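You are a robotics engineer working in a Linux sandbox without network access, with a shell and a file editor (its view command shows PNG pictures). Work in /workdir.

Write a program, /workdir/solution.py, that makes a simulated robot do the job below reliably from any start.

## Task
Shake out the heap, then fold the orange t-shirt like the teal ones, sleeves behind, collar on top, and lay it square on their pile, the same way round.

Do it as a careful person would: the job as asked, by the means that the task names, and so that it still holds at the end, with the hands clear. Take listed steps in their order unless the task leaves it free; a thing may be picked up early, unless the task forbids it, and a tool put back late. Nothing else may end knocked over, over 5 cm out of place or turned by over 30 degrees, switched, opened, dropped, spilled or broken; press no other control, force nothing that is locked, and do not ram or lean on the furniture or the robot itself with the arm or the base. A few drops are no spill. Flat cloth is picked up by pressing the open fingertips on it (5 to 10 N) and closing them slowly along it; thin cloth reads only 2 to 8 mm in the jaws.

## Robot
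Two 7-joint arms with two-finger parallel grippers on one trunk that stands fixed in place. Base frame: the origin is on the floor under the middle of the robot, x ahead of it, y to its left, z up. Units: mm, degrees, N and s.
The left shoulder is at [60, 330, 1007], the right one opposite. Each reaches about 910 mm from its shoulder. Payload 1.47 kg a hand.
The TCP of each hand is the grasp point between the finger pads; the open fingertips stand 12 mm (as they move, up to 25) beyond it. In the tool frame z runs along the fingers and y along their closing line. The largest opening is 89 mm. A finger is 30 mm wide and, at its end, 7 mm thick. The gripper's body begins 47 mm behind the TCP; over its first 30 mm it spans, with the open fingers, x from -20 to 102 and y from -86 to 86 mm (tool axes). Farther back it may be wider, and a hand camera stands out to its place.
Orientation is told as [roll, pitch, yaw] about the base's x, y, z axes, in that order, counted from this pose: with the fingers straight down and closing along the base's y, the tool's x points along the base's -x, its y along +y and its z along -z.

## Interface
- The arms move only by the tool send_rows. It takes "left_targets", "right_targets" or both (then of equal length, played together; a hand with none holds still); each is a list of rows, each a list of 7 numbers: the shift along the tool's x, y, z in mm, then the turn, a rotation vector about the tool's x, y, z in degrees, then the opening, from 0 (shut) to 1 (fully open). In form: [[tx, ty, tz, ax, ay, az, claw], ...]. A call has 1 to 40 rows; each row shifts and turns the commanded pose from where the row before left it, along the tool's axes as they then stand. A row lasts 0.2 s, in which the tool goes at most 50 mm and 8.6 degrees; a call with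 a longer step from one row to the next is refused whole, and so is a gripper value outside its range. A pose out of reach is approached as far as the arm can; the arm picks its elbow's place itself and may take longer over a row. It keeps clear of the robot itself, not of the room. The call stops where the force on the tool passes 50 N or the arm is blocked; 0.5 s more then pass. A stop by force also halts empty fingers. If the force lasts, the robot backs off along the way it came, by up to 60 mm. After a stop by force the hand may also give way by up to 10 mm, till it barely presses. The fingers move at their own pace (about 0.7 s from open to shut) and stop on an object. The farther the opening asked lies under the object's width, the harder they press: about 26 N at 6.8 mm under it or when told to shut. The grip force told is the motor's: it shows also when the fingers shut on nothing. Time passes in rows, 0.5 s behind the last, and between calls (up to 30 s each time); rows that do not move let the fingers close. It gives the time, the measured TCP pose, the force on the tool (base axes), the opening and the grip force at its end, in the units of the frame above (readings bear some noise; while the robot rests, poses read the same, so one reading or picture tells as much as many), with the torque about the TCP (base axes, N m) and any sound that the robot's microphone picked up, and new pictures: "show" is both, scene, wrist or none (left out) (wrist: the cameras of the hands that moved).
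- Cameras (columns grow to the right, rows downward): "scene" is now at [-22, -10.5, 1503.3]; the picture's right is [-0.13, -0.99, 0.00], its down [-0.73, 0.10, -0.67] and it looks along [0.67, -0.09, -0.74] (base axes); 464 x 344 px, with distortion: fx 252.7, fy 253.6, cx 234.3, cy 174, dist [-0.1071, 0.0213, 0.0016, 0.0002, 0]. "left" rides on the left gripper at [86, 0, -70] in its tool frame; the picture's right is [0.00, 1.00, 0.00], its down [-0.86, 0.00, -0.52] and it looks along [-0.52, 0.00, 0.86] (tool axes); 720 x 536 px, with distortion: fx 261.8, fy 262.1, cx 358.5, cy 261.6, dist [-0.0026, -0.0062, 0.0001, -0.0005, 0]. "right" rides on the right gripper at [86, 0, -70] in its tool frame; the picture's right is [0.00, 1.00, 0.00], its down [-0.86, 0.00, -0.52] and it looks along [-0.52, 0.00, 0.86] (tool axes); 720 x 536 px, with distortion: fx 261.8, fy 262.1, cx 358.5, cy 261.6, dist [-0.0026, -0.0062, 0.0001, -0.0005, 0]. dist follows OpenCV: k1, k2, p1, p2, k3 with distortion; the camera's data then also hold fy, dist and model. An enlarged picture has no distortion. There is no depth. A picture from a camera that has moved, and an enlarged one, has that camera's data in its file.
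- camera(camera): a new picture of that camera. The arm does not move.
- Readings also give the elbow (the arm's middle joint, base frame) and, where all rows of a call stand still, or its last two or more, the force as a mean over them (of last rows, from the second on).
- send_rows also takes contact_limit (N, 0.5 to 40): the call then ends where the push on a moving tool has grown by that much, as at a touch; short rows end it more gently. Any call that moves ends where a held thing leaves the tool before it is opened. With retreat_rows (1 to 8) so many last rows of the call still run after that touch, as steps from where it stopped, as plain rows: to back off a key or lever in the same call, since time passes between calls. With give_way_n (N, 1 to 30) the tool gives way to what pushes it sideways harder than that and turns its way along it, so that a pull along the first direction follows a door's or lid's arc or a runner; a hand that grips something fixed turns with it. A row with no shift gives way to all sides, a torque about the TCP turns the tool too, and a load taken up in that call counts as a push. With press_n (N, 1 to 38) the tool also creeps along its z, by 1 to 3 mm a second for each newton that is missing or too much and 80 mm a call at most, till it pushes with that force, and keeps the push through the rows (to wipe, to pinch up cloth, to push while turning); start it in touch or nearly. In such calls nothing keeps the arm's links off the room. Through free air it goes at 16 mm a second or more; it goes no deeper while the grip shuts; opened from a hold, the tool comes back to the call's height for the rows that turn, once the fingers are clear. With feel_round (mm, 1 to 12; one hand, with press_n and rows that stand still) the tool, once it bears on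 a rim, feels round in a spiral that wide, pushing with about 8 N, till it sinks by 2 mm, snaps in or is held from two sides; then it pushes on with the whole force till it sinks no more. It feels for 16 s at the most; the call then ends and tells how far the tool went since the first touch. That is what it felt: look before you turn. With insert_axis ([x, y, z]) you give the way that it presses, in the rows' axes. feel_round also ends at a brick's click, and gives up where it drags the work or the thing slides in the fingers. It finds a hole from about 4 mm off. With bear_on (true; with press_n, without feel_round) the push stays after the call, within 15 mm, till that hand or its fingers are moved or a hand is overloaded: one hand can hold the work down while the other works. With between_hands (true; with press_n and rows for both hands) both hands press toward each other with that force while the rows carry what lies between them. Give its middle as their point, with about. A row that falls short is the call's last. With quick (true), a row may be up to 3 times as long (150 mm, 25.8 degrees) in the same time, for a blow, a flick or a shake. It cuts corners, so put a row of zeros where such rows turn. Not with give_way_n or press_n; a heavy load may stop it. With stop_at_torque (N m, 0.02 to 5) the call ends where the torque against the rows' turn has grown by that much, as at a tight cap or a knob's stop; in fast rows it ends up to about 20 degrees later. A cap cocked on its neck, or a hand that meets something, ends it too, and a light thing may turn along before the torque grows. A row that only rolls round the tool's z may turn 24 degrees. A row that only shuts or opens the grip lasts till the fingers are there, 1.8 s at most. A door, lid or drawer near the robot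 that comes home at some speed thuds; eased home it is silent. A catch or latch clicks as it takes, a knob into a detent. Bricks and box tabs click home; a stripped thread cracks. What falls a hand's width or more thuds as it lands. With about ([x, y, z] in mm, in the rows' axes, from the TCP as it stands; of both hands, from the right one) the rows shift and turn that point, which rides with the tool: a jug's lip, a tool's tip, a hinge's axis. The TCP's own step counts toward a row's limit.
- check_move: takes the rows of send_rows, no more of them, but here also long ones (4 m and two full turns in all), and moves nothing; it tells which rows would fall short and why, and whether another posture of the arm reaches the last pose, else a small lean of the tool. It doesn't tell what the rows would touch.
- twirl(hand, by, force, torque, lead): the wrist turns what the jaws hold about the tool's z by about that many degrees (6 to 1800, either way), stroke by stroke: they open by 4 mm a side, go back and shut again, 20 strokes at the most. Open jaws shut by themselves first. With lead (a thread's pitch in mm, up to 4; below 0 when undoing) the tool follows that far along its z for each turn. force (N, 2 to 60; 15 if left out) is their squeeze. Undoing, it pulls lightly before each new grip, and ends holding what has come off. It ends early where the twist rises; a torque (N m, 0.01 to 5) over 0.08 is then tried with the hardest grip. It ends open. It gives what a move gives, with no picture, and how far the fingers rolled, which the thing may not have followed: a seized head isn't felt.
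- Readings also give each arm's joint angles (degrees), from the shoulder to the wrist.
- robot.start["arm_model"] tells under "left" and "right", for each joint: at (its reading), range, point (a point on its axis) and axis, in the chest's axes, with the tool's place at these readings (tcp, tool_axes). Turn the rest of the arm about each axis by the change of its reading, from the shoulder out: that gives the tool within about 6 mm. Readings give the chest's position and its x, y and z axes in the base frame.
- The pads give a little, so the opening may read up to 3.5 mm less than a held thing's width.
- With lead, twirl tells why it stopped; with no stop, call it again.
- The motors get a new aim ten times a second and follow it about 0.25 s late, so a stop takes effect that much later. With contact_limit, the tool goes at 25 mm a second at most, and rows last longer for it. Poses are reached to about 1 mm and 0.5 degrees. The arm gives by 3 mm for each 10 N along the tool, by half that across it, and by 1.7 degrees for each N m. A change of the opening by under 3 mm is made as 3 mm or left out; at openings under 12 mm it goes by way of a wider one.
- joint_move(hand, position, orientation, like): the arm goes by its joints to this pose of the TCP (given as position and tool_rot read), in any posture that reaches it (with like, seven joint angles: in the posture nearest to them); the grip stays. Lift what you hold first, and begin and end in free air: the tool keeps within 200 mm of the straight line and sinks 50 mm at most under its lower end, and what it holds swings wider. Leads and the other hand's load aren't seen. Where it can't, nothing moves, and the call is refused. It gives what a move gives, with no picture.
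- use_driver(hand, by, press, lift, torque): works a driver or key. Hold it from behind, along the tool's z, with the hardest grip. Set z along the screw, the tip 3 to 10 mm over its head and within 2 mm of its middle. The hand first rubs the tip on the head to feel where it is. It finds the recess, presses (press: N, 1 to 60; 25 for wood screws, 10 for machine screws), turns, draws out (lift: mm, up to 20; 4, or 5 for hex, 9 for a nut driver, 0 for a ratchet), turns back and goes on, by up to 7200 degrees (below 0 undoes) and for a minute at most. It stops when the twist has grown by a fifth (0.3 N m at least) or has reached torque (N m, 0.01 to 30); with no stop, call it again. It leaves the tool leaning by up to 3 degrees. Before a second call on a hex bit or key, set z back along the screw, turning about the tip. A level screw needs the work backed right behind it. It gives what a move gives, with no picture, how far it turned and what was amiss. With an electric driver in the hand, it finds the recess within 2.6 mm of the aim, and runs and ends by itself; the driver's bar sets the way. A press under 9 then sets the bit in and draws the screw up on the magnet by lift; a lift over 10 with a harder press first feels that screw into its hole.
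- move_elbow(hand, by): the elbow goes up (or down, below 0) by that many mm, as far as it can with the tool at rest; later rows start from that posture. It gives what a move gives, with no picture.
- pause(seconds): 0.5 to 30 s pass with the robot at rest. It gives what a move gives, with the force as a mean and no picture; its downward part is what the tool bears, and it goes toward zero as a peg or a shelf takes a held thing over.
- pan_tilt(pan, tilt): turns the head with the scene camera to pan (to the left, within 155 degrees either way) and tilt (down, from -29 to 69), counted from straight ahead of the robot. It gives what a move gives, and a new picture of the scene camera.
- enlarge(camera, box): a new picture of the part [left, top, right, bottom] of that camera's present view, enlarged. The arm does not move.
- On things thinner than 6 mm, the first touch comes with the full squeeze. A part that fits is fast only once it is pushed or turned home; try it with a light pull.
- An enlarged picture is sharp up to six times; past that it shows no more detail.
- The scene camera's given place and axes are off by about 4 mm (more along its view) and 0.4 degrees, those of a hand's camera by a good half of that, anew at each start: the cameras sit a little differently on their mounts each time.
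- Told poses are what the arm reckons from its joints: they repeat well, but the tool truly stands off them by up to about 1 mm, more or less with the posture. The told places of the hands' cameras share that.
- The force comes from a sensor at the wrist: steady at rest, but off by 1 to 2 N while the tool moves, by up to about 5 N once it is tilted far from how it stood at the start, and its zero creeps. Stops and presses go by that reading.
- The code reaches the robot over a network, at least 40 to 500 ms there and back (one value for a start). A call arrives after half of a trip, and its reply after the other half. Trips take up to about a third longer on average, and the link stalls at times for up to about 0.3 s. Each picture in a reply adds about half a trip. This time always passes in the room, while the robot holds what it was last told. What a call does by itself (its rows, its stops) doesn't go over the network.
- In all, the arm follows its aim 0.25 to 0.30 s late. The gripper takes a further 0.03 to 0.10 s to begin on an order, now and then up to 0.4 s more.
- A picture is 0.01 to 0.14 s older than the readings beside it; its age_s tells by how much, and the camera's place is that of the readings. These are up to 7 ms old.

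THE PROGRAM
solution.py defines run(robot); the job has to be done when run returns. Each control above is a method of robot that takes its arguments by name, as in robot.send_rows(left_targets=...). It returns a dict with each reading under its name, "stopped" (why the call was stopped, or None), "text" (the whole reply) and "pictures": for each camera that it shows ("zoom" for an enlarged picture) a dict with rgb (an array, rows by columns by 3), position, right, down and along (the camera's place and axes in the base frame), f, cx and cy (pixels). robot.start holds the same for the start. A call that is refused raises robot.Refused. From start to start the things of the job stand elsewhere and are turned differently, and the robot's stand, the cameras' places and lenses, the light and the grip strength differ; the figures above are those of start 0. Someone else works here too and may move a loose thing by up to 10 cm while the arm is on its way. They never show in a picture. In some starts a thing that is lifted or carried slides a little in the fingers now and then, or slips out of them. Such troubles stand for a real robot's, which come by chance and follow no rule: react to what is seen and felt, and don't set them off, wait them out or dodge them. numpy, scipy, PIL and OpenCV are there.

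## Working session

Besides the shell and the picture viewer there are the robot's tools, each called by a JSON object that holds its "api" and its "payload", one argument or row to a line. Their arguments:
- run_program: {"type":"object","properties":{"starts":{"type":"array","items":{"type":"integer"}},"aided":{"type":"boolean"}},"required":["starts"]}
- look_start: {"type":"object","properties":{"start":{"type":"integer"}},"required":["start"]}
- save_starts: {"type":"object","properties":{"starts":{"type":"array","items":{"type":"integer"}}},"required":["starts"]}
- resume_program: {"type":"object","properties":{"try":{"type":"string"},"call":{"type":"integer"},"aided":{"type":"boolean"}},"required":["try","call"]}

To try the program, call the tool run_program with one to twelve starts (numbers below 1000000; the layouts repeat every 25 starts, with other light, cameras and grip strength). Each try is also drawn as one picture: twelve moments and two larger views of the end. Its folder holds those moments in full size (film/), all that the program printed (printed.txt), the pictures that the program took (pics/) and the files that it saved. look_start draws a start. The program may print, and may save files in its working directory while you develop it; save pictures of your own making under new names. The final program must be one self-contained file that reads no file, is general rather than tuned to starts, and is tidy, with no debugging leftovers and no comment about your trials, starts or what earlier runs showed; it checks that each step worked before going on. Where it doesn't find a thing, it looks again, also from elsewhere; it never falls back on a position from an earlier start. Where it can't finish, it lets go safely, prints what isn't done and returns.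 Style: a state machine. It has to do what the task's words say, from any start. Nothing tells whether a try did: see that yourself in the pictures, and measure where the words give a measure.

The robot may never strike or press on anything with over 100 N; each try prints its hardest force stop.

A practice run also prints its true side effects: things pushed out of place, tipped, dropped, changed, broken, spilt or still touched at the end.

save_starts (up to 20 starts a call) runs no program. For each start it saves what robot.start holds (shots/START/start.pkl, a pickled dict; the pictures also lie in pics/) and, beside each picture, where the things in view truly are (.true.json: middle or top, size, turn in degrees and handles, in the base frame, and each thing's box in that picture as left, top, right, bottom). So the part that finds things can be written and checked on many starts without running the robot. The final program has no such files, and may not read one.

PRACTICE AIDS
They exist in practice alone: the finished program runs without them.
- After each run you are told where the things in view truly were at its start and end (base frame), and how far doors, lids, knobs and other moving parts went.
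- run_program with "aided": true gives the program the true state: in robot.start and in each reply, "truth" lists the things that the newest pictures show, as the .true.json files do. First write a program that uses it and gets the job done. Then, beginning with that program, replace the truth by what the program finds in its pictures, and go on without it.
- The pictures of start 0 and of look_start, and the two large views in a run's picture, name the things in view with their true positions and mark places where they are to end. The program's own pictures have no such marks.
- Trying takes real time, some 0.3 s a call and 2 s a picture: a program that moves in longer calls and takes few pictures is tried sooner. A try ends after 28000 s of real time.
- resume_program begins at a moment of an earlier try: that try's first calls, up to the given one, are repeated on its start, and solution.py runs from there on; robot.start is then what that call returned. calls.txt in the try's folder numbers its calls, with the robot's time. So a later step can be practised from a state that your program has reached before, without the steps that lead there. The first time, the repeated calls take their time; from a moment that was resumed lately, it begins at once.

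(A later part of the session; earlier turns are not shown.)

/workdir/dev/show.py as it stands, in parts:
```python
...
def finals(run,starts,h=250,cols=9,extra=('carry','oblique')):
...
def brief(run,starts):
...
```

{"api": "run_program", "payload": {
  "starts": [39,47,25,30,32,33,35,37,40,45,48,38],
  "aided": true
}}

```text
start 39: the program ran to its end; ended at 361 s after 164 calls; force stops 3, the hardest at 50 N; side effects: none; picture: runs/016_start39/film.png
truly, at the start (base frame, mm): orange t-shirt middle [641.0, -41.0, 772.0], its own corners (two of the hem, then the upper outer ends) [[562.0, -45.0, 741.0], [634.0, -36.0, 741.0], [690.0, -139.0, 741.0], [586.0, 36.0, 741.0]], the middle of its top edge [725.0, -63.0, 745.0], 21% lying open; folded teal t-shirt middle [668.0, 350.0, 771.0], turned -75.0 degrees; folded teal t-shirt middle [681.0, 352.0, 750.0], turned -78.0 degrees
truly, at the end (base frame, mm): orange t-shirt middle [574.0, -3.0, 752.0], its own corners (two of the hem, then the upper outer ends) [[699.0, -43.0, 752.0], [461.0, -238.0, 758.0], [747.0, -99.0, 743.0], [487.0, 221.0, 761.0]], the middle of its top edge [626.0, 128.0, 742.0], 48% lying open; folded teal t-shirt middle [648.0, 359.0, 771.0], turned -75.0 degrees; folded teal t-shirt middle [663.0, 359.0, 750.0], turned -79.0 degrees; washing basket middle [855.0, -368.0, 780.0], turned 177.0 degrees

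start 47: the program ran to its end; ended at 297 s after 121 calls; force stops 0; side effects: none; picture: runs/016_start47/film.png
truly, at the start (base frame, mm): orange t-shirt middle [641.0, -41.0, 772.0], its own corners (two of the hem, then the upper outer ends) [[562.0, -45.0, 741.0], [634.0, -36.0, 741.0], [690.0, -139.0, 741.0], [586.0, 36.0, 741.0]], the middle of its top edge [725.0, -63.0, 745.0], 21% lying open; folded teal t-shirt middle [666.0, 352.0, 771.0], turned -80.0 degrees; folded teal t-shirt middle [679.0, 353.0, 750.0], turned -82.0 degrees
truly, at the end (base frame, mm): orange t-shirt middle [655.0, 343.0, 794.0], its own corners (two of the hem, then the upper outer ends) [[728.0, 423.0, 790.0], [715.0, 265.0, 766.0], [736.0, 295.0, 782.0], [679.0, 336.0, 794.0]], the middle of its top edge [743.0, 365.0, 783.0], 31% lying open; folded teal t-shirt middle [666.0, 352.0, 771.0], turned -80.0 degrees; folded teal t-shirt middle [679.0, 353.0, 750.0], turned -82.0 degrees; washing basket middle [838.0, -329.0, 780.0], turned 180.0 degrees

start 25: the program ran to its end; ended at 210 s after 84 calls; force stops 0; side effects: none; picture: runs/016_start25/film.png
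truly, at the start (base frame, mm): orange t-shirt middle [641.0, -41.0, 772.0], its own corners (two of the hem, then the upper outer ends) [[562.0, -45.0, 741.0], [634.0, -36.0, 741.0], [690.0, -139.0, 741.0], [586.0, 36.0, 741.0]], the middle of its top edge [725.0, -63.0, 745.0], 21% lying open; folded teal t-shirt middle [623.0, 356.0, 771.0], turned -92.0 degrees; folded teal t-shirt middle [633.0, 346.0, 750.0], turned -95.0 degrees
truly, at the end (base frame, mm): orange t-shirt middle [615.0, 354.0, 797.0], its own corners (two of the hem, then the upper outer ends) [[688.0, 396.0, 791.0], [668.0, 314.0, 789.0], [659.0, 350.0, 791.0], [673.0, 368.0, 785.0]], the middle of its top edge [735.0, 348.0, 782.0], 31% lying open; folded teal t-shirt middle [623.0, 356.0, 771.0], turned -92.0 degrees; folded teal t-shirt middle [633.0, 346.0, 750.0], turned -95.0 degrees; washing basket middle [828.0, -339.0, 780.0], turned -168.0 degrees

start 30: the program ran to its end; ended at 193 s after 80 calls; force stops 0; side effects: none; picture: runs/016_start30/film.png
truly, at the start (base frame, mm): orange t-shirt middle [641.0, -41.0, 772.0], its own corners (two of the hem, then the upper outer ends) [[562.0, -45.0, 741.0], [634.0, -36.0, 741.0], [690.0, -139.0, 741.0], [586.0, 36.0, 741.0]], the middle of its top edge [725.0, -63.0, 745.0], 21% lying open; folded teal t-shirt middle [635.0, 356.0, 771.0], turned -88.0 degrees; folded teal t-shirt middle [646.0, 348.0, 750.0], turned -91.0 degrees
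truly, at the end (base frame, mm): orange t-shirt middle [622.0, 353.0, 798.0], its own corners (two of the hem, then the upper outer ends) [[698.0, 414.0, 786.0], [689.0, 312.0, 785.0], [666.0, 362.0, 784.0], [663.0, 330.0, 800.0]], the middle of its top edge [742.0, 363.0, 783.0], 30% lying open; folded teal t-shirt middle [635.0, 356.0, 771.0], turned -88.0 degrees; folded teal t-shirt middle [646.0, 348.0, 750.0], turned -91.0 degrees; washing basket middle [850.0, -337.0, 780.0], turned -175.0 degrees

start 32: the program ran to its end; ended at 235 s after 83 calls; force stops 0; side effects: none; picture: runs/016_start32/film.png
truly, at the start (base frame, mm): orange t-shirt middle [641.0, -41.0, 772.0], its own corners (two of the hem, then the upper outer ends) [[562.0, -45.0, 741.0], [634.0, -36.0, 741.0], [690.0, -139.0, 741.0], [586.0, 36.0, 741.0]], the middle of its top edge [725.0, -63.0, 745.0], 21% lying open; folded teal t-shirt middle [633.0, 353.0, 771.0], turned -91.0 degrees; folded teal t-shirt middle [643.0, 344.0, 750.0], turned -94.0 degrees
truly, at the end (base frame, mm): orange t-shirt middle [626.0, 355.0, 797.0], its own corners (two of the hem, then the upper outer ends) [[710.0, 401.0, 789.0], [687.0, 315.0, 793.0], [676.0, 341.0, 784.0], [665.0, 353.0, 785.0]], the middle of its top edge [742.0, 344.0, 783.0], 30% lying open; folded teal t-shirt middle [633.0, 353.0, 771.0], turned -91.0 degrees; folded teal t-shirt middle [643.0, 344.0, 750.0], turned -94.0 degrees; washing basket middle [890.0, -333.0, 780.0], turned -177.0 degrees

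start 33: the program ran to its end; ended at 212 s after 80 calls; force stops 0; side effects: none; picture: runs/016_start33/film.png
truly, at the start (base frame, mm): orange t-shirt middle [641.0, -41.0, 772.0], its own corners (two of the hem, then the upper outer ends) [[562.0, -45.0, 741.0], [634.0, -36.0, 741.0], [690.0, -139.0, 741.0], [586.0, 36.0, 741.0]], the middle of its top edge [725.0, -63.0, 745.0], 21% lying open; folded teal t-shirt middle [605.0, 353.0, 771.0], turned -97.0 degrees; folded teal t-shirt middle [614.0, 338.0, 750.0], turned -100.0 degrees
truly, at the end (base frame, mm): orange t-shirt middle [594.0, 353.0, 797.0], its own corners (two of the hem, then the upper outer ends) [[656.0, 377.0, 792.0], [650.0, 325.0, 796.0], [656.0, 349.0, 783.0], [618.0, 358.0, 787.0]], the middle of its top edge [713.0, 342.0, 783.0], 30% lying open; folded teal t-shirt middle [605.0, 353.0, 771.0], turned -97.0 degrees; folded teal t-shirt middle [614.0, 338.0, 750.0], turned -100.0 degrees; washing basket middle [917.0, -343.0, 780.0], turned 180.0 degrees

start 35: the program ran to its end; ended at 199 s after 80 calls; force stops 0; side effects: none; picture: runs/016_start35/film.png
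truly, at the start (base frame, mm): orange t-shirt middle [641.0, -41.0, 772.0], its own corners (two of the hem, then the upper outer ends) [[562.0, -45.0, 741.0], [634.0, -36.0, 741.0], [690.0, -139.0, 741.0], [586.0, 36.0, 741.0]], the middle of its top edge [725.0, -63.0, 745.0], 21% lying open
truly, at the end (base frame, mm): orange t-shirt middle [622.0, 350.0, 798.0], its own corners (two of the hem, then the upper outer ends) [[655.0, 378.0, 795.0], [680.0, 313.0, 786.0], [680.0, 347.0, 782.0], [668.0, 361.0, 783.0]], the middle of its top edge [744.0, 352.0, 783.0], 30% lying open; folded teal t-shirt middle [634.0, 355.0, 771.0], turned -86.0 degrees; folded teal t-shirt middle [647.0, 349.0, 750.0], turned -89.0 degrees; washing basket middle [905.0, -336.0, 780.0], turned -170.0 degrees

start 37: the program ran to its end; ended at 199 s after 83 calls; force stops 0; side effects: none; picture: runs/016_start37/film.png
truly, at the start (base frame, mm): orange t-shirt middle [641.0, -41.0, 772.0], its own corners (two of the hem, then the upper outer ends) [[562.0, -45.0, 741.0], [634.0, -36.0, 741.0], [690.0, -139.0, 741.0], [586.0, 36.0, 741.0]], the middle of its top edge [725.0, -63.0, 745.0], 21% lying open; folded teal t-shirt middle [642.0, 355.0, 771.0], turned -87.0 degrees; folded teal t-shirt middle [653.0, 349.0, 750.0], turned -90.0 degrees
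truly, at the end (base frame, mm): orange t-shirt middle [631.0, 350.0, 797.0], its own corners (two of the hem, then the upper outer ends) [[691.0, 416.0, 793.0], [705.0, 309.0, 792.0], [689.0, 358.0, 782.0], [674.0, 318.0, 807.0]], the middle of its top edge [742.0, 364.0, 783.0], 29% lying open; folded teal t-shirt middle [642.0, 355.0, 771.0], turned -87.0 degrees; folded teal t-shirt middle [653.0, 349.0, 750.0], turned -90.0 degrees; washing basket middle [874.0, -324.0, 780.0], turned 174.0 degrees

start 40: the program ran to its end; ended at 206 s after 84 calls; force stops 0; side effects: none; picture: runs/016_start40/film.png
truly, at the start (base frame, mm): orange t-shirt middle [641.0, -41.0, 772.0], its own corners (two of the hem, then the upper outer ends) [[562.0, -45.0, 741.0], [634.0, -36.0, 741.0], [690.0, -139.0, 741.0], [586.0, 36.0, 741.0]], the middle of its top edge [725.0, -63.0, 745.0], 21% lying open
truly, at the end (base frame, mm): orange t-shirt middle [634.0, 360.0, 796.0], its own corners (two of the hem, then the upper outer ends) [[705.0, 431.0, 785.0], [686.0, 289.0, 785.0], [686.0, 317.0, 789.0], [687.0, 347.0, 796.0]], the middle of its top edge [757.0, 380.0, 782.0], 33% lying open; folded teal t-shirt middle [642.0, 356.0, 771.0], turned -87.0 degrees; folded teal t-shirt middle [653.0, 349.0, 750.0], turned -90.0 degrees; washing basket middle [922.0, -362.0, 780.0], turned -179.0 degrees

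start 45: the program ran to its end; ended at 203 s after 84 calls; force stops 0; side effects: none; picture: runs/016_start45/film.png
truly, at the start (base frame, mm): orange t-shirt middle [641.0, -41.0, 772.0], its own corners (two of the hem, then the upper outer ends) [[562.0, -45.0, 741.0], [634.0, -36.0, 741.0], [690.0, -139.0, 741.0], [586.0, 36.0, 741.0]], the middle of its top edge [725.0, -63.0, 745.0], 21% lying open; folded teal t-shirt middle [642.0, 356.0, 771.0], turned -87.0 degrees; folded teal t-shirt middle [653.0, 349.0, 750.0], turned -90.0 degrees
truly, at the end (base frame, mm): orange t-shirt middle [631.0, 354.0, 799.0], its own corners (two of the hem, then the upper outer ends) [[715.0, 407.0, 790.0], [686.0, 301.0, 788.0], [674.0, 340.0, 795.0], [686.0, 363.0, 791.0]], the middle of its top edge [738.0, 361.0, 783.0], 30% lying open; folded teal t-shirt middle [642.0, 356.0, 771.0], turned -87.0 degrees; folded teal t-shirt middle [653.0, 349.0, 750.0], turned -90.0 degrees; washing basket middle [913.0, -343.0, 780.0], turned -177.0 degrees

start 48: the program ran to its end; ended at 213 s after 80 calls; force stops 0; side effects: none; picture: runs/016_start48/film.png
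truly, at the start (base frame, mm): orange t-shirt middle [641.0, -41.0, 772.0], its own corners (two of the hem, then the upper outer ends) [[562.0, -45.0, 741.0], [634.0, -36.0, 741.0], [690.0, -139.0, 741.0], [586.0, 36.0, 741.0]], the middle of its top edge [725.0, -63.0, 745.0], 21% lying open; folded teal t-shirt middle [648.0, 354.0, 771.0], turned -91.0 degrees; folded teal t-shirt middle [658.0, 344.0, 750.0], turned -94.0 degrees
truly, at the end (base frame, mm): orange t-shirt middle [640.0, 360.0, 800.0], its own corners (two of the hem, then the upper outer ends) [[696.0, 408.0, 791.0], [681.0, 282.0, 786.0], [698.0, 302.0, 783.0], [672.0, 366.0, 787.0]], the middle of its top edge [760.0, 371.0, 782.0], 30% lying open; folded teal t-shirt middle [648.0, 354.0, 771.0], turned -91.0 degrees; folded teal t-shirt middle [658.0, 344.0, 750.0], turned -94.0 degrees; washing basket middle [873.0, -325.0, 780.0], turned -163.0 degrees

start 38: the program ran to its end; ended at 265 s after 113 calls; force stops 0; side effects: none; picture: runs/016_start38/film.png
truly, at the start (base frame, mm): orange t-shirt middle [635.0, -59.0, 772.0], its own corners (two of the hem, then the upper outer ends) [[714.0, -54.0, 741.0], [642.0, -63.0, 741.0], [586.0, 39.0, 741.0], [690.0, -136.0, 741.0]], the middle of its top edge [551.0, -37.0, 745.0], 20% lying open
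truly, at the end (base frame, mm): orange t-shirt middle [642.0, 351.0, 797.0], its own corners (two of the hem, then the upper outer ends) [[727.0, 396.0, 798.0], [717.0, 333.0, 792.0], [676.0, 353.0, 793.0], [690.0, 381.0, 790.0]], the middle of its top edge [751.0, 351.0, 783.0], 29% lying open; folded teal t-shirt middle [655.0, 352.0, 771.0], turned -86.0 degrees; folded teal t-shirt middle [669.0, 348.0, 750.0], turned -89.0 degrees; washing basket middle [878.0, -358.0, 780.0], turned 176.0 degrees
```

```bash
cd /workdir; cat dev/show.py; cat /tmp/a.py; cat dev/dbg.py
```

```text
import sys,glob,json,pickle; sys.path.insert(0,'/workdir/dev')
from cam import *
def load(path):
    p={k:(np.array(v) if isinstance(v,list) else v) for k,v in json.load(open(path[:-4]+'.json')).items()}
    p['rgb']=cv2.imread(path)[...,::-1].copy(); return p
def mont(ims,cols,h=None,name='/tmp/m.png'):
    h=h or max(i.shape[0] for i in ims)
    ims=[cv2.resize(i,(int(i.shape[1]*h/i.shape[0]),h),interpolation=cv2.INTER_AREA if h<i.shape[0] else cv2.INTER_CUBIC) for i in ims]
    rows=[np.hstack(ims[i:i+cols]) for i in range(0,len(ims),cols)]
    w=max(r.shape[1] for r in rows)
    save(name,np.vstack([np.pad(r,((0,0),(0,w-r.shape[1]),(0,0))) for r in rows]))
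def top(path,z=743,box=(400,950,-350,350),s=1.0):
    p=load(path) if isinstance(path,str) else path
    return grid(ortho(p,z,*box,s),*box,s)
def tag(im,t):
    im=im.copy(); cv2.putText(im,str(t),(5,im.shape[0]-8),0,0.6,(255,255,0),2); return im
def pk(path):
    d=pickle.load(open(path,'rb')); p=d['pictures']; return p.get('zoom') or p.get('left'), d.get('T')
def toppk(path,box=(400,950,-300,300),s=1.0,z=743):
    p,T=pk(path); im=ortho(p,z,*box,s)
    if T:
        for q,c in zip(T['own_corners']+[T['neck']],[(0,255,0)]*2+[(0,255,255)]*2+[(255,0,255)]):
            cv2.circle(im,(int((box[3]-q[1])/s),int((box[1]-q[0])/s)),3,c,-1)
    for x in range(-(-box[0]//100)*100,box[1],100): cv2.putText(im,'-%d'%x,(0,int((box[1]-x)/s)+4),0,0.4,(255,255,255))
    for y in range(-(-box[2]//100)*100,box[3],100): cv2.putText(im,'|%d'%y,(int((box[3]-y)/s)-1,10),0,0.4,(255,255,255))
    return tag(im,path.split('/')[-2][4:]+' '+path.split('/')[-1][:-4]+(' %.2f'%T['lies_open'] if T else ''))
def stages(run,starts,tags,h=300):
    ims=[]
    for s in starts:
        fs=sorted(glob.glob(f'/workdir/runs/{run}_start{s}/*.pkl')); fs=[f for f in fs if any(f[:-4].endswith(t) for t in tags)]
        row=[toppk(f,(450,850,180,520),1.0,800) if 'final' in f else toppk(f,(410,910,-230,230)) for f in fs]
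        ims.append(np.hstack([cv2.resize(i,(int(i.shape[1]*h/i.shape[0]),h),interpolation=cv2.INTER_AREA) for i in row]))
    mont(ims,1,h)
def finals(run,starts,h=250,cols=9,extra=('carry','oblique')):
    ims=[]
    for s in starts:
        f=sorted(glob.glob(f'/workdir/runs/{run}_start{s}/*_final.pkl'))
        if not f: continue
        d=pickle.load(open(f[-1],'rb')); P=d['P']; box=(470,820,195,515); im=toppk(f[-1],box,1.0,797)
        if P:
            a=np.radians(P['yaw']+90); u=np.array([np.cos(a),np.sin(a)]); v=np.array([-u[1],u[0]])
            c=[np.array(P['centre'][:2])+i*114.5*u+j*94.5*v for i,j in ((1,1),(1,-1),(-1,-1),(-1,1))]
            cv2.polylines(im,[np.int32([(box[3]-q[1],box[1]-q[0]) for q in c])],True,(0,255,255),1)
        ims.append(im)
        for t in extra:
            g=sorted(glob.glob(f'/workdir/runs/{run}_start{s}/*_{t}.pkl'))
            if g: r=pk(g[-1])[0]['rgb']; w=r.shape[1]; ims.append(np.ascontiguousarray(r[:,w//7:w-w//7]))
    mont(ims,cols,h)
def brief(run,starts):
    for s in starts:
        out=[]; n=0
        for l in open(f'/workdir/runs/{run}_start{s}/log.txt'):
            l=l.strip()
            if l.startswith('=='):
                if l.split()[1]!='look': out.append(l.split()[1])
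            elif l.startswith('!!'):
                n+=1
                l=l[3:].replace('hand out of reach, approached as far as the arm can: ','').replace('the arm would meet the other arm','MEET')
                if n<4: out.append(l[:110])
            elif l[0] not in '#T' and not l.startswith(('find_','still','strip','surface','edge','hardest','CARRY')) or l.startswith('The'): out.append('<'+l[:230]+'>')
        if n>3: out.append('(%d !!)'%n)
        print(' '.join(out))
import re,glob,pickle,numpy as np
for run in ('012','013','015'):
  for d in sorted(glob.glob(f'/workdir/runs/{run}_start*')):
    L=open(d+'/log.txt').read().split('\n')
    i=[k for k,l in enumerate(L) if re.match(r'#\d+ stack ',l)]
    if not i: continue
    i=i[0]; p=[l for l in L[:i] if 'pinch<take<take_fold' in l or 'pinch<take<stack' in l][-1]
    g=lambda l:(re.findall(r'op([\d.]+)',l),re.findall(r'[lr] (\[[^]]*\])',l),re.findall(r'F(\[[^]]*\])',l))
    t=[l for l in L if l.startswith('TRIAL')]
    f=glob.glob(d+'/*_final.pkl')
    if t: r=t[0].split('|')[1][:24]
    elif f:
        D=pickle.load(open(f[0],'rb')); P=D['P']; a=np.radians(P['yaw']+90); u=np.array([np.cos(a),np.sin(a)]); v=np.array([-u[1],u[0]])
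        c=sorted((int((np.array(q[:2])-P['centre'][:2])@u),int((np.array(q[:2])-P['centre'][:2])@v)) for q in D['T']['corners']); r=sorted(c[2:],key=lambda q:q[1])
    st=[l for l in L if 'strip' in l]; lo,hi=map(eval,re.findall(r'\[[^]]*\]',st[-1])) if st else ([0]*13,[0]*13)
    ys=[eval(x)[1] for x in g(p)[1]]
    V=re.findall(r"'STACK_(\w+)': ([\d.]+)",L[0].split(']')[-1])
    print(d[-11:].split('/')[-1],'op R,L',g(p)[0][::-1],g(L[i])[0][::-1],'gap',ys[0]-ys[1],'mid',lo[5],hi[5],'sh',lo[-1],hi[-1],'Fy',[eval(x)[1] for x in g(L[i])[2]],r,V)


# ---- dev wrapper
import builtins, pickle, time, sys
_log = open('log.txt', 'w'); _t0 = time.time(); D = dict(T=None, P=None, n=0, clock=0)
def print(*a):
    _log.write(' '.join(map(str, a)) + '\n'); _log.flush()
def _note(l):
    for t in l.get('truth', []) or []:
        if 'orange' in t['name']: D['T'] = t; D['fresh'] = True
        if 'teal' in t['name'] and t['centre'][2] > 765: D['P'] = t
def _keep(tag, pics):
    D['n'] += 1; pickle.dump(dict(pictures=pics, T=D['T'], P=D['P']), open('%02d_%s.pkl' % (D['n'], tag), 'wb'))
class Proxy:
    def __init__(s, r): s.r = r; s.start = r.start; s.Refused = r.Refused; _note(r.start); s.k = 0
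    def __getattr__(s, name):
        def call(**k):
            fs = []; f = sys._getframe(1)
            while f and len(fs) < 4: fs.append(f.f_code.co_name); f = f.f_back
            if name == 'send_rows' and D.get('trace') and fs[1] == 'tuck' and len(k['left_targets']) > 12:
                n = len(k['left_targets']); cuts = [0] + list(range(8, n, 2)) + [n]
                for a, b in zip(cuts, cuts[1:]):
                    l = s.r.send_rows(left_targets=k['left_targets'][a:b], right_targets=k['right_targets'][a:b], show='scene'); _note(l)
                    h = min(SIDE, key=lambda h: l[h + '_position'][0]); print('TRACE', h, np.int_(l[h + '_position'] + 25 * (Rotation.from_euler('xyz', l[h + '_tool_rot'], degrees=True).as_matrix() @ [0, 0, -1.])).tolist(), np.int_(D['T']['own_corners']).tolist())
                return l
            if name == 'send_rows' and D.get('fault'): k = D['fault'](fs, k)
            D['fresh'] = False; l = getattr(s.r, name)(**k); _note(l); s.k += 1; D['clock'] = l.get('clock', D['clock'])
            if name in ('enlarge', 'camera'): return l
            print('#%d %s t=%.1f w=%.0f' % (s.k, '<'.join(x for x in fs if x not in ('move', 'run', 'inner')), l['clock'], time.time() - _t0), ' | '.join(
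                '%s %s op%.1f F%s e%.0f' % (h[0], np.int_(np.round(l[h + '_position'] + 25 * (Rotation.from_euler('xyz', l[h + '_tool_rot'], degrees=True).as_matrix() @ [0, 0, -1.]))).tolist(), l[h + '_opening'], l[h + '_ft_force'], l[h + '_elbow'][1]) + ' q%s' % np.int_(l[h + '_joint angles']).tolist() for h in SIDE))
            extra = [t for t in l['text'].split('\n') if t and not any(t.startswith(x) for x in ('clock', 'left_', 'right_', 'chest', 'head', 'left joints', 'right joints', 'stops so'))]
            extra = [t for t in extra if 'as much as was asked' not in t]
            if extra: print('  !!', extra)
            if D['fresh'] and 'own_corners' in D['T']: print('     T', np.int_(D['T']['own_corners']).tolist(), D['T']['neck'], D['T']['lies_open'], D['T']['top_z'])
            return l
        return call
def _wrap(name, fmt=lambda r: r):
    f = globals()[name]
    def inner(*a, **k):
        r = f(*a, **k); print('  ', name, fmt(r)); return r
    globals()[name] = inner
np.set_printoptions(precision=2, suppress=True, legacy='1.25' if np.__version__ >= '2' else False)
for _n in ('surface_height', 'find_pile', 'find_hem', 'find_front', 'find_ends', 'find_hanging'): _wrap(_n)
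def _final(tag):
    fr = Frame(np.array(D['P']['centre'][:2]), unit(D['P']['yaw'] + 90)); T = D['T']
    uv = lambda q: (int((np.array(q[:2]) - fr.origin) @ fr.along), int((np.array(q[:2]) - fr.origin) @ across(fr.along)))
    cs = sorted(map(uv, T['corners'])); cs = sorted(cs[:2], key=lambda q: q[1]) + sorted(cs[2:], key=lambda q: q[1])
    print(tag, *cs, 'w', cs[1][1] - cs[0][1], cs[3][1] - cs[2][1], 'neck', uv(T['neck']), 'own', *map(uv, T['own_corners']), 'top', T['top_z'], 'size', T.get('size'))
class DevJob(Job):
    last = 'survey'
    def pictures_from(s, xy, height, lean):
        p = Job.pictures_from(s, xy, height, lean); who = sys._getframe(1).f_code.co_name
        _keep({'look': s.last, 'inspect': 'final'}.get(who, who), dict(left=p[0], zoom=p[1]))
        if who == 'inspect':
            if D.get('stereo', True): _keep('second', dict(zoom=Job.pictures_from(s, xy + (70, -50), height, lean - 8)[1]))
            c = project(s.robot.start['pictures']['scene'], np.array([[[*s.pile.frame.origin, 790.]]])); u, v = int(c[0][0, 0]), int(c[1][0, 0])
            _keep('oblique', dict(zoom=s.robot.enlarge(camera='scene', box=[u - 60, v - 45, u + 60, v + 45])['pictures']['zoom'])); _final('FINAL')
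        return p
    def lay_on_pile(s):
        l = s.robot.camera(camera='scene'); c = project(l['pictures']['scene'], ((s.arms.tip('left') + s.arms.tip('right')) / 2 - (0, 0, 120))[None, None]); u, v = int(c[0][0, 0]), int(c[1][0, 0])
        _keep('carry', dict(zoom=s.robot.enlarge(camera='scene', box=[u - 70, v - 52, u + 70, v + 52])['pictures']['zoom'])); print('   CARRY', D['T'] and D['T']['own_corners'])
        print('   HANG neck', D['T']['neck'], 'tips', s.arms.tip('left'), s.arms.tip('right'))
        if D.get('swings'):
            half = s.arms.half_gap(); z = s.pile_top + 300; fr = s.pile.frame
            for amp, rows, wait in D['swings']:
                ready = s.over_pile(half, 40 - amp, z, STACK_ROLL); out = s.over_pile(half, 40, z, STACK_ROLL)
                s.arms.move(ready | {'step': 25}, ready | {'rows': 6}, show='scene'); a = np.array(D['T']['neck']); t0 = (s.arms.tip('left') + s.arms.tip('right')) / 2
                s.arms.move(out | {'rows': rows, 'step': 150}, *[out] * wait, quick=True, show='scene'); b = np.array(D['T']['neck']); t1 = (s.arms.tip('left') + s.arms.tip('right')) / 2
                print('SWING', amp, rows, wait, 'rest du %.0f dz %.0f' % ((a - t0)[:2] @ fr.along, (a - t0)[2]), 'moved %.0f' % ((t1 - t0)[:2] @ fr.along), 'then du %.0f dv %.0f dz %.0f' % ((b - t1)[:2] @ fr.along, (b - t1)[:2] @ across(fr.along), (b - t1)[2]), D['fresh'])
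        return Job.lay_on_pile(s)
    def map_table(s): Job.map_table(s); print('   edge', s.edge, 'lane', s.lane, 'table', s.table, 'pile_top', s.pile_top)
    def still_there(s, picture, xy):
        view = View([picture], s.table + 3); around = xy + np.mgrid[-45:46:3, -45:46:3].reshape(2, -1).T
        known = values_at(view.orange | view.wood, around) > 0.9; changed = abs(values_at(view.orange, around) - values_at(s.view.orange, around)) > 0.5
        print('   still', xy, round(known.mean(), 2), round(changed[known].mean(), 2) if known.any() else None)
        return Job.still_there(s, picture, xy) or D.get('trust')
    def choose_fold(s):
        lo, hi = s.front.sides(s.view.shirt, np.arange(-240., 150, 30)); print('   strip', np.int_(lo).tolist(), np.int_(hi).tolist()); return Job.choose_fold(s)
def _state(name):
    def inner(s):
        print('==', name, 'table', s.table)
        if name != 'look': s.last = name
        if D['clock'] > D['limit'] and name not in ('inspect', 'stack'): print('dev time limit'); return None
        return getattr(Job, name)(s)
    inner.__name__ = name; setattr(DevJob, name, inner)
for _n in [n for n in MOST_TRIES.keys() | {'look', 'inspect'} if hasattr(Job, n)]: _state(_n)
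def run(robot):
    k = FS.get((round(robot.start['pictures']['scene']['f'], 1), round(robot.start['left_position'][0], 1))); D['limit'] = LIMIT
    V = VARS.get(k, {}); print(k, {a: b for a, b in V.items() if a != 'TUCK_PATH'}); D.update({a: b for a, b in V.items() if a.islower()}); globals().update({a: b for a, b in V.items() if not a.islower()})
    D.setdefault('trust', TRUST)
    DevJob(Proxy(robot)).run()
```

```bash
cd /workdir; grep -h SWING runs/016_start39/log.txt runs/016_start47/log.txt; for s in 39 47 25 30 32 33 35 37 40 45 48 38; do echo == $s; grep -h FINAL runs/016_start$s/log.txt; cat runs/016_start$s/printed.txt | grep -v '^\s*$' | tail -5; done
```

```text
SWING 150 3 2 rest du 25 dz -196 moved 146 then du 8 dv -15 dz -192 True
SWING 150 3 1 rest du 20 dz -198 moved 147 then du -2 dv -12 dz -194 True
SWING 150 3 0 rest du 18 dz -198 moved 148 then du 29 dv -10 dz -192 True
SWING 150 2 2 rest du 17 dz -199 moved 147 then du 31 dv -9 dz -192 True
SWING 150 2 1 rest du 16 dz -199 moved 147 then du 2 dv -7 dz -193 True
SWING 150 2 0 rest du 17 dz -199 moved 148 then du 8 dv -4 dz -194 True
SWING 100 2 2 rest du 18 dz -199 moved 97 then du 19 dv -6 dz -195 True
SWING 100 2 1 rest du 18 dz -200 moved 97 then du 13 dv -4 dz -195 True
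SWING 100 2 0 rest du 18 dz -200 moved 97 then du 13 dv -0 dz -196 True
SWING 100 1 2 rest du 16 dz -199 moved 97 then du 12 dv -0 dz -197 True
SWING 100 1 1 rest du 16 dz -200 moved 97 then du 18 dv 2 dz -197 True
SWING 100 1 0 rest du 13 dz -200 moved 97 then du 10 dv 2 dz -197 True
SWING 60 2 2 rest du 11 dz -200 moved 56 then du 19 dv 2 dz -198 True
SWING 60 2 1 rest du 8 dz -200 moved 57 then du 5 dv 3 dz -198 True
SWING 60 2 0 rest du 10 dz -200 moved 57 then du 3 dv 4 dz -198 True
SWING 60 1 2 rest du 10 dz -201 moved 56 then du 17 dv 4 dz -198 True
SWING 60 1 1 rest du 7 dz -200 moved 56 then du 3 dv 4 dz -197 True
SWING 60 1 0 rest du 8 dz -199 moved 58 then du 5 dv 3 dz -197 True
== 39
== 47
FINAL (-115, -77) (-113, 85) (81, -123) (94, 91) w 162 214 neck (78, 0) own (73, 59) (33, -94) (59, -68) (10, -18) top 824.0 size None
== 25
FINAL (-111, -88) (-106, 90) (101, -101) (109, 85) w 178 186 neck (112, -4) own (63, 42) (46, -40) (36, -4) (49, 13) top 821.0 size None
== 30
FINAL (-107, -86) (-118, 83) (100, -99) (91, 99) w 169 198 neck (107, 3) own (64, 55) (52, -45) (31, 4) (27, -26) top 821.0 size None
== 32
FINAL (-107, -88) (-110, 84) (106, -90) (85, 104) w 172 194 neck (109, -7) own (76, 49) (54, -37) (43, -11) (31, 0) top 818.0 size None
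== 33
FINAL (-108, -89) (-115, 81) (106, -102) (95, 90) w 170 192 neck (108, 2) own (47, 30) (48, -22) (51, 2) (12, 6) top 821.0 size None
== 35
FINAL (-116, -86) (-108, 87) (104, -96) (100, 90) w 173 186 neck (109, -10) own (22, 21) (42, -45) (45, -11) (34, 3) top 822.0 size None
== 37
FINAL (-111, -85) (-108, 83) (100, -103) (89, 95) w 168 198 neck (100, 3) own (52, 58) (60, -49) (47, 0) (30, -38) top 819.0 size None
== 40
FINAL (-101, -94) (-108, 87) (101, -90) (91, 112) w 181 202 neck (116, 17) own (66, 71) (40, -69) (41, -41) (44, -11) top 822.0 size None
== 45
FINAL (-105, -92) (-109, 84) (92, -106) (82, 99) w 176 205 neck (96, 0) own (75, 47) (41, -57) (31, -17) (44, 4) top 824.0 size None
== 48
FINAL (-111, -87) (-115, 82) (101, -76) (104, 102) w 169 178 neck (111, 18) own (47, 54) (34, -71) (50, -51) (23, 12) top 828.0 size None
== 38
FINAL (-109, -85) (-110, 84) (87, -104) (76, 102) w 169 206 neck (95, -7) own (74, 38) (60, -23) (21, 0) (36, 26) top 818.0 size None
```

```bash
cd /workdir; python3 -c "
import sys; sys.path.insert(0,'dev')
from show import *
S=[25,30,32,33,35,37,40,45,48,38,47]
brief('016',[39]+S)
finals('016',S,h=260,cols=6)
"; sed -i "s/('012','013','015')/('016',)/" /tmp/a.py; python3 /tmp/a.py
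```

```text
<39 {'swings': [(60, 1, 0), (60, 1, 1), (60, 1, 2), (60, 2, 0), (60, 2, 1), (60, 2, 2), (100, 1, 0), (100, 1, 1), (100, 1, 2), (100, 2, 0), (100, 2, 1), (100, 2, 2), (150, 2, 0), (150, 2, 1), (150, 2, 2), (150, 3, 0), (150, 3, 1), > survey shake_out spread tuck ['left row 13 (row 13: MEET; short by 13.0 mm and 0.0 degrees)'] tuck ['stopped in row 10 (right hand): the held thing left the tool; the commanded pose is now the measured one'] <tuck: no cloth in the right hand> recover shake_out shake_out spread ['stopped in row 3 (left hand): the force on the tool passed its limit at 50 N (the readings are from after th <spread: stopped in row 3 (left hand): the force on the tool passed its limit at 50 N (the readings are from after the stop); the commanded pose is now the measured one> recover spread <spread: stopped in row 3 (left hand): the force on the tool passed its limit at 50 N (the readings are from after the stop); the commanded pose is now the measured one> recover spread <spread: no cloth in the left hand> recover spread <spread: stopped in row 3 (left hand): the force on the tool passed its limit at 50 N (the readings are from after the stop); the commanded pose is now the measured one> recover shake_out <dev time limit> (5 !!)
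<25 {'STACK_CLAW': 0.6, 'STACK_BITE': 19.0, 'STACK_PRESS': 7.0, 'STACK_ROLL': 20.0}> survey shake_out spread tuck tuck stack <HANG neck [734.0, 18.0, 846.0] tips [ 717.3    85.08 1050.78] [ 717.68  -56.61 1049.64]> inspect <FINAL (-111, -88) (-106, 90) (101, -101) (109, 85) w 178 186 neck (112, -4) own (63, 42) (46, -40) (36, -4) (49, 13) top 821.0 size None> <The shirt lies folded on the pile, within 13 mm of its edges.>
<30 {'STACK_CLAW': 0.6, 'STACK_BITE': 19.0, 'STACK_PRESS': 10.0, 'STACK_ROLL': 20.0}> survey shake_out spread tuck tuck stack <HANG neck [728.0, 30.0, 866.0] tips [ 703.12   88.83 1064.94] [ 704.65  -46.25 1064.61]> inspect <FINAL (-107, -86) (-118, 83) (100, -99) (91, 99) w 169 198 neck (107, 3) own (64, 55) (52, -45) (31, 4) (27, -26) top 821.0 size None> <The shirt lies folded on the pile, within 10 mm of its edges.>
<32 {'STACK_CLAW': 0.75, 'STACK_BITE': 25.0, 'STACK_PRESS': 7.0, 'STACK_ROLL': 20.0}> survey shake_out spread tuck tuck stack <HANG neck [732.0, -6.0, 868.0] tips [ 705.32   72.92 1061.7 ] [ 706.85  -67.99 1061.47]> inspect <FINAL (-107, -88) (-110, 84) (106, -90) (85, 104) w 172 194 neck (109, -7) own (76, 49) (54, -37) (43, -11) (31, 0) top 818.0 size None> <The shirt lies folded on the pile, within 15 mm of its edges.>
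<33 {'STACK_CLAW': 0.75, 'STACK_BITE': 25.0, 'STACK_PRESS': 10.0, 'STACK_ROLL': 20.0}> survey shake_out spread tuck tuck stack <HANG neck [732.0, 8.0, 871.0] tips [ 697.69   79.24 1062.59] [ 698.86  -56.66 1063.23]> inspect <FINAL (-108, -89) (-115, 81) (106, -102) (95, 90) w 170 192 neck (108, 2) own (47, 30) (48, -22) (51, 2) (12, 6) top 821.0 size None> <The shirt lies folded on the pile, within 10 mm of its edges.>
<35 {'STACK_CLAW': 0.6, 'STACK_BITE': 19.0, 'STACK_PRESS': 10.0, 'STACK_ROLL': 35.0}> survey shake_out spread tuck tuck stack <HANG neck [731.0, -8.0, 851.0] tips [ 706.92   67.86 1054.86] [ 704.41  -67.76 1053.89]> inspect <FINAL (-116, -86) (-108, 87) (104, -96) (100, 90) w 173 186 neck (109, -10) own (22, 21) (42, -45) (45, -11) (34, 3) top 822.0 size None> <The shirt lies folded on the pile, within 13 mm of its edges.>
<37 {'STACK_CLAW': 0.75, 'STACK_BITE': 25.0, 'STACK_PRESS': 10.0, 'STACK_ROLL': 35.0}> survey shake_out spread tuck tuck stack <HANG neck [744.0, 36.0, 875.0] tips [ 710.54   93.63 1055.86] [ 712.45  -43.48 1058.35]> inspect <FINAL (-111, -85) (-108, 83) (100, -103) (89, 95) w 168 198 neck (100, 3) own (52, 58) (60, -49) (47, 0) (30, -38) top 819.0 size None> <The shirt lies folded on the pile, within 15 mm of its edges.>
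<40 {'STACK_CLAW': 0.6, 'STACK_BITE': 19.0, 'STACK_PRESS': 10.0, 'STACK_ROLL': 20.0, 'STACK_LEAN': 2.0}> survey shake_out spread tuck ['left row 8 (row 8: MEET; short by 12.0 mm and 0.0 degrees)'] tuck stack <HANG neck [776.0, 28.0, 857.0] tips [ 737.31   88.13 1056.42] [ 734.31  -64.55 1053.83]> inspect <FINAL (-101, -94) (-108, 87) (101, -90) (91, 112) w 181 202 neck (116, 17) own (66, 71) (40, -69) (41, -41) (44, -11) top 822.0 size None> <Not done: the shirt is not square on the pile (23 mm off).>
<45 {'STACK_CLAW': 0.75, 'STACK_BITE': 25.0, 'STACK_PRESS': 7.0, 'STACK_ROLL': 35.0, 'STACK_LEAN': 2.0}> survey shake_out spread tuck tuck stack <HANG neck [750.0, 11.0, 878.0] tips [ 731.7    92.65 1055.77] [ 728.12  -56.65 1057.16]> inspect <FINAL (-105, -92) (-109, 84) (92, -106) (82, 99) w 176 205 neck (96, 0) own (75, 47) (41, -57) (31, -17) (44, 4) top 824.0 size None> <The shirt lies folded on the pile, within 16 mm of its edges.>
<48 {'STACK_CLAW': 0.45, 'STACK_BITE': 13.0, 'STACK_PRESS': 10.0, 'STACK_ROLL': 35.0, 'STACK_LEAN': 2.0}> survey shake_out spread tuck tuck stack <HANG neck [798.0, -4.0, 872.0] tips [ 730.73   54.12 1062.74] [ 721.03  -90.16 1059.18]> inspect <FINAL (-111, -87) (-115, 82) (101, -76) (104, 102) w 169 178 neck (111, 18) own (47, 54) (34, -71) (50, -51) (23, 12) top 828.0 size None> <The shirt lies folded on the pile, within 12 mm of its edges.>
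<38 {'STACK_CLAW': 0.6, 'STACK_BITE': 19.0, 'STACK_PRESS': 10.0, 'STACK_ROLL': 20.0, 'STACK_INSET': 17.0}> survey shake_out spread spread tuck ['left row 5 (row 5: MEET; short by 10.0 mm and 0.0 degrees)'] tuck ['left row 14 (row 14: MEET; short by 15.0 mm and 0.0 degrees)'] ['left row 1 (row 1: MEET; short by 28.0 mm and 0.0 degrees)'] tuck stack <HANG neck [778.0, -15.0, 867.0] tips [ 749.73   59.42 1056.46] [ 745.52  -68.02 1056.53]> inspect <FINAL (-109, -85) (-110, 84) (87, -104) (76, 102) w 169 206 neck (95, -7) own (74, 38) (60, -23) (21, 0) (36, 26) top 818.0 size None> <The shirt lies folded on the pile, within 16 mm of its edges.> (5 !!)
<47 {'swings': [(150, 3, 2), (150, 3, 1), (150, 3, 0), (150, 2, 2), (150, 2, 1), (150, 2, 0), (100, 2, 2), (100, 2, 1), (100, 2, 0), (100, 1, 2), (100, 1, 1), (100, 1, 0), (60, 2, 2), (60, 2, 1), (60, 2, 0), (60, 1, 2), (60, 1, 1),> survey shake_out spread tuck tuck stack <HANG neck [745.0, -6.0, 861.0] tips [ 730.74   67.4  1057.9 ] [ 726.28  -71.73 1059.18]> <SWING 150 3 2 rest du 25 dz -196 moved 146 then du 8 dv -15 dz -192 True> <SWING 150 3 1 rest du 20 dz -198 moved 147 then du -2 dv -12 dz -194 True> <SWING 150 3 0 rest du 18 dz -198 moved 148 then du 29 dv -10 dz -192 True> <SWING 150 2 2 rest du 17 dz -199 moved 147 then du 31 dv -9 dz -192 True> <SWING 150 2 1 rest du 16 dz -199 moved 147 then du 2 dv -7 dz -193 True> <SWING 150 2 0 rest du 17 dz -199 moved 148 then du 8 dv -4 dz -194 True> <SWING 100 2 2 rest du 18 dz -199 moved 97 then du 19 dv -6 dz -195 True> <SWING 100 2 1 rest du 18 dz -200 moved 97 then du 13 dv -4 dz -195 True> <SWING 100 2 0 rest du 18 dz -200 moved 97 then du 13 dv -0 dz -196 True> <SWING 100 1 2 rest du 16 dz -199 moved 97 then du 12 dv -0 dz -197 True> <SWING 100 1 1 rest du 16 dz -200 moved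 97 then du 18 dv 2 dz -197 True> <SWING 100 1 0 rest du 13 dz -200 moved 97 then du 10 dv 2 dz -197 True> <SWING 60 2 2 rest du 11 dz -200 moved 56 then du 19 dv 2 dz -198 True> <SWING 60 2 1 rest du 8 dz -200 moved 57 then du 5 dv 3 dz -198 True> <SWING 60 2 0 rest du 10 dz -200 moved 57 then du 3 dv 4 dz -198 True> <SWING 60 1 2 rest du 10 dz -201 moved 56 then du 17 dv 4 dz -198 True> <SWING 60 1 1 rest du 7 dz -200 moved 56 then du 3 dv 4 dz -197 True> <SWING 60 1 0 rest du 8 dz -199 moved 58 then du 5 dv 3 dz -197 True> inspect <FINAL (-115, -77) (-113, 85) (81, -123) (94, 91) w 162 214 neck (78, 0) own (73, 59) (33, -94) (59, -68) (10, -18) top 824.0 size None> <Not done: the shirt is not square on the pile (30 mm off).>
016_start25 op R,L ['8.4', '7.1'] ['8.0', '6.9'] gap 134 mid -90 86 sh -88 88 Fy [-1.7, 1.6] [(101, -101), (109, 85)] [('CLAW', '0.6'), ('BITE', '19.0'), ('PRESS', '7.0'), ('ROLL', '20.0')]
016_start30 op R,L ['7.6', '8.0'] ['6.8', '6.8'] gap 126 mid -88 85 sh -86 84 Fy [-1.0, 0.6] [(100, -99), (91, 99)] [('CLAW', '0.6'), ('BITE', '19.0'), ('PRESS', '10.0'), ('ROLL', '20.0')]
016_start32 op R,L ['9.0', '8.2'] ['8.2', '7.4'] gap 133 mid -91 86 sh -91 88 Fy [-1.8, 1.1] [(106, -90), (85, 104)] [('CLAW', '0.75'), ('BITE', '25.0'), ('PRESS', '7.0'), ('ROLL', '20.0')]
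016_start33 op R,L ['7.1', '8.1'] ['6.8', '7.1'] gap 127 mid -87 86 sh -94 88 Fy [-2.5, 2.0] [(106, -102), (95, 90)] [('CLAW', '0.75'), ('BITE', '25.0'), ('PRESS', '10.0'), ('ROLL', '20.0')]
016_start35 op R,L ['7.6', '7.6'] ['7.2', '6.8'] gap 128 mid -89 83 sh -93 95 Fy [-1.1, -0.6] [(104, -96), (100, 90)] [('CLAW', '0.6'), ('BITE', '19.0'), ('PRESS', '10.0'), ('ROLL', '35.0')]
016_start37 op R,L ['8.5', '7.6'] ['7.6', '7.1'] gap 128 mid -85 87 sh -84 93 Fy [-2.9, 2.0] [(100, -103), (89, 95)] [('CLAW', '0.75'), ('BITE', '25.0'), ('PRESS', '10.0'), ('ROLL', '35.0')]
016_start38 op R,L ['8.0', '8.4'] ['7.1', '8.0'] gap 119 mid -89 86 sh -92 91 Fy [-0.3, 0.9] [(87, -104), (76, 102)] [('CLAW', '0.6'), ('BITE', '19.0'), ('PRESS', '10.0'), ('ROLL', '20.0'), ('INSET', '17.0')]
016_start40 op R,L ['6.1', '7.2'] ['4.1', '6.7'] gap 143 mid -90 85 sh -93 92 Fy [-0.5, -0.3] [(101, -90), (91, 112)] [('CLAW', '0.6'), ('BITE', '19.0'), ('PRESS', '10.0'), ('ROLL', '20.0'), ('LEAN', '2.0')]
016_start45 op R,L ['8.5', '8.1'] ['8.1', '7.2'] gap 146 mid -90 88 sh -96 85 Fy [-3.4, 3.3] [(92, -106), (82, 99)] [('CLAW', '0.75'), ('BITE', '25.0'), ('PRESS', '7.0'), ('ROLL', '35.0'), ('LEAN', '2.0')]
016_start47 op R,L ['7.2', '7.2'] ['6.8', '7.2'] gap 132 mid -91 84 sh -94 87 Fy [0.0, 0.1] [(81, -123), (94, 91)] []
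016_start48 op R,L ['4.8', '4.0'] ['4.3', '3.6'] gap 135 mid -88 79 sh -86 85 Fy [-0.8, 0.1] [(101, -76), (104, 102)] [('CLAW', '0.45'), ('BITE', '13.0'), ('PRESS', '10.0'), ('ROLL', '35.0'), ('LEAN', '2.0')]
```

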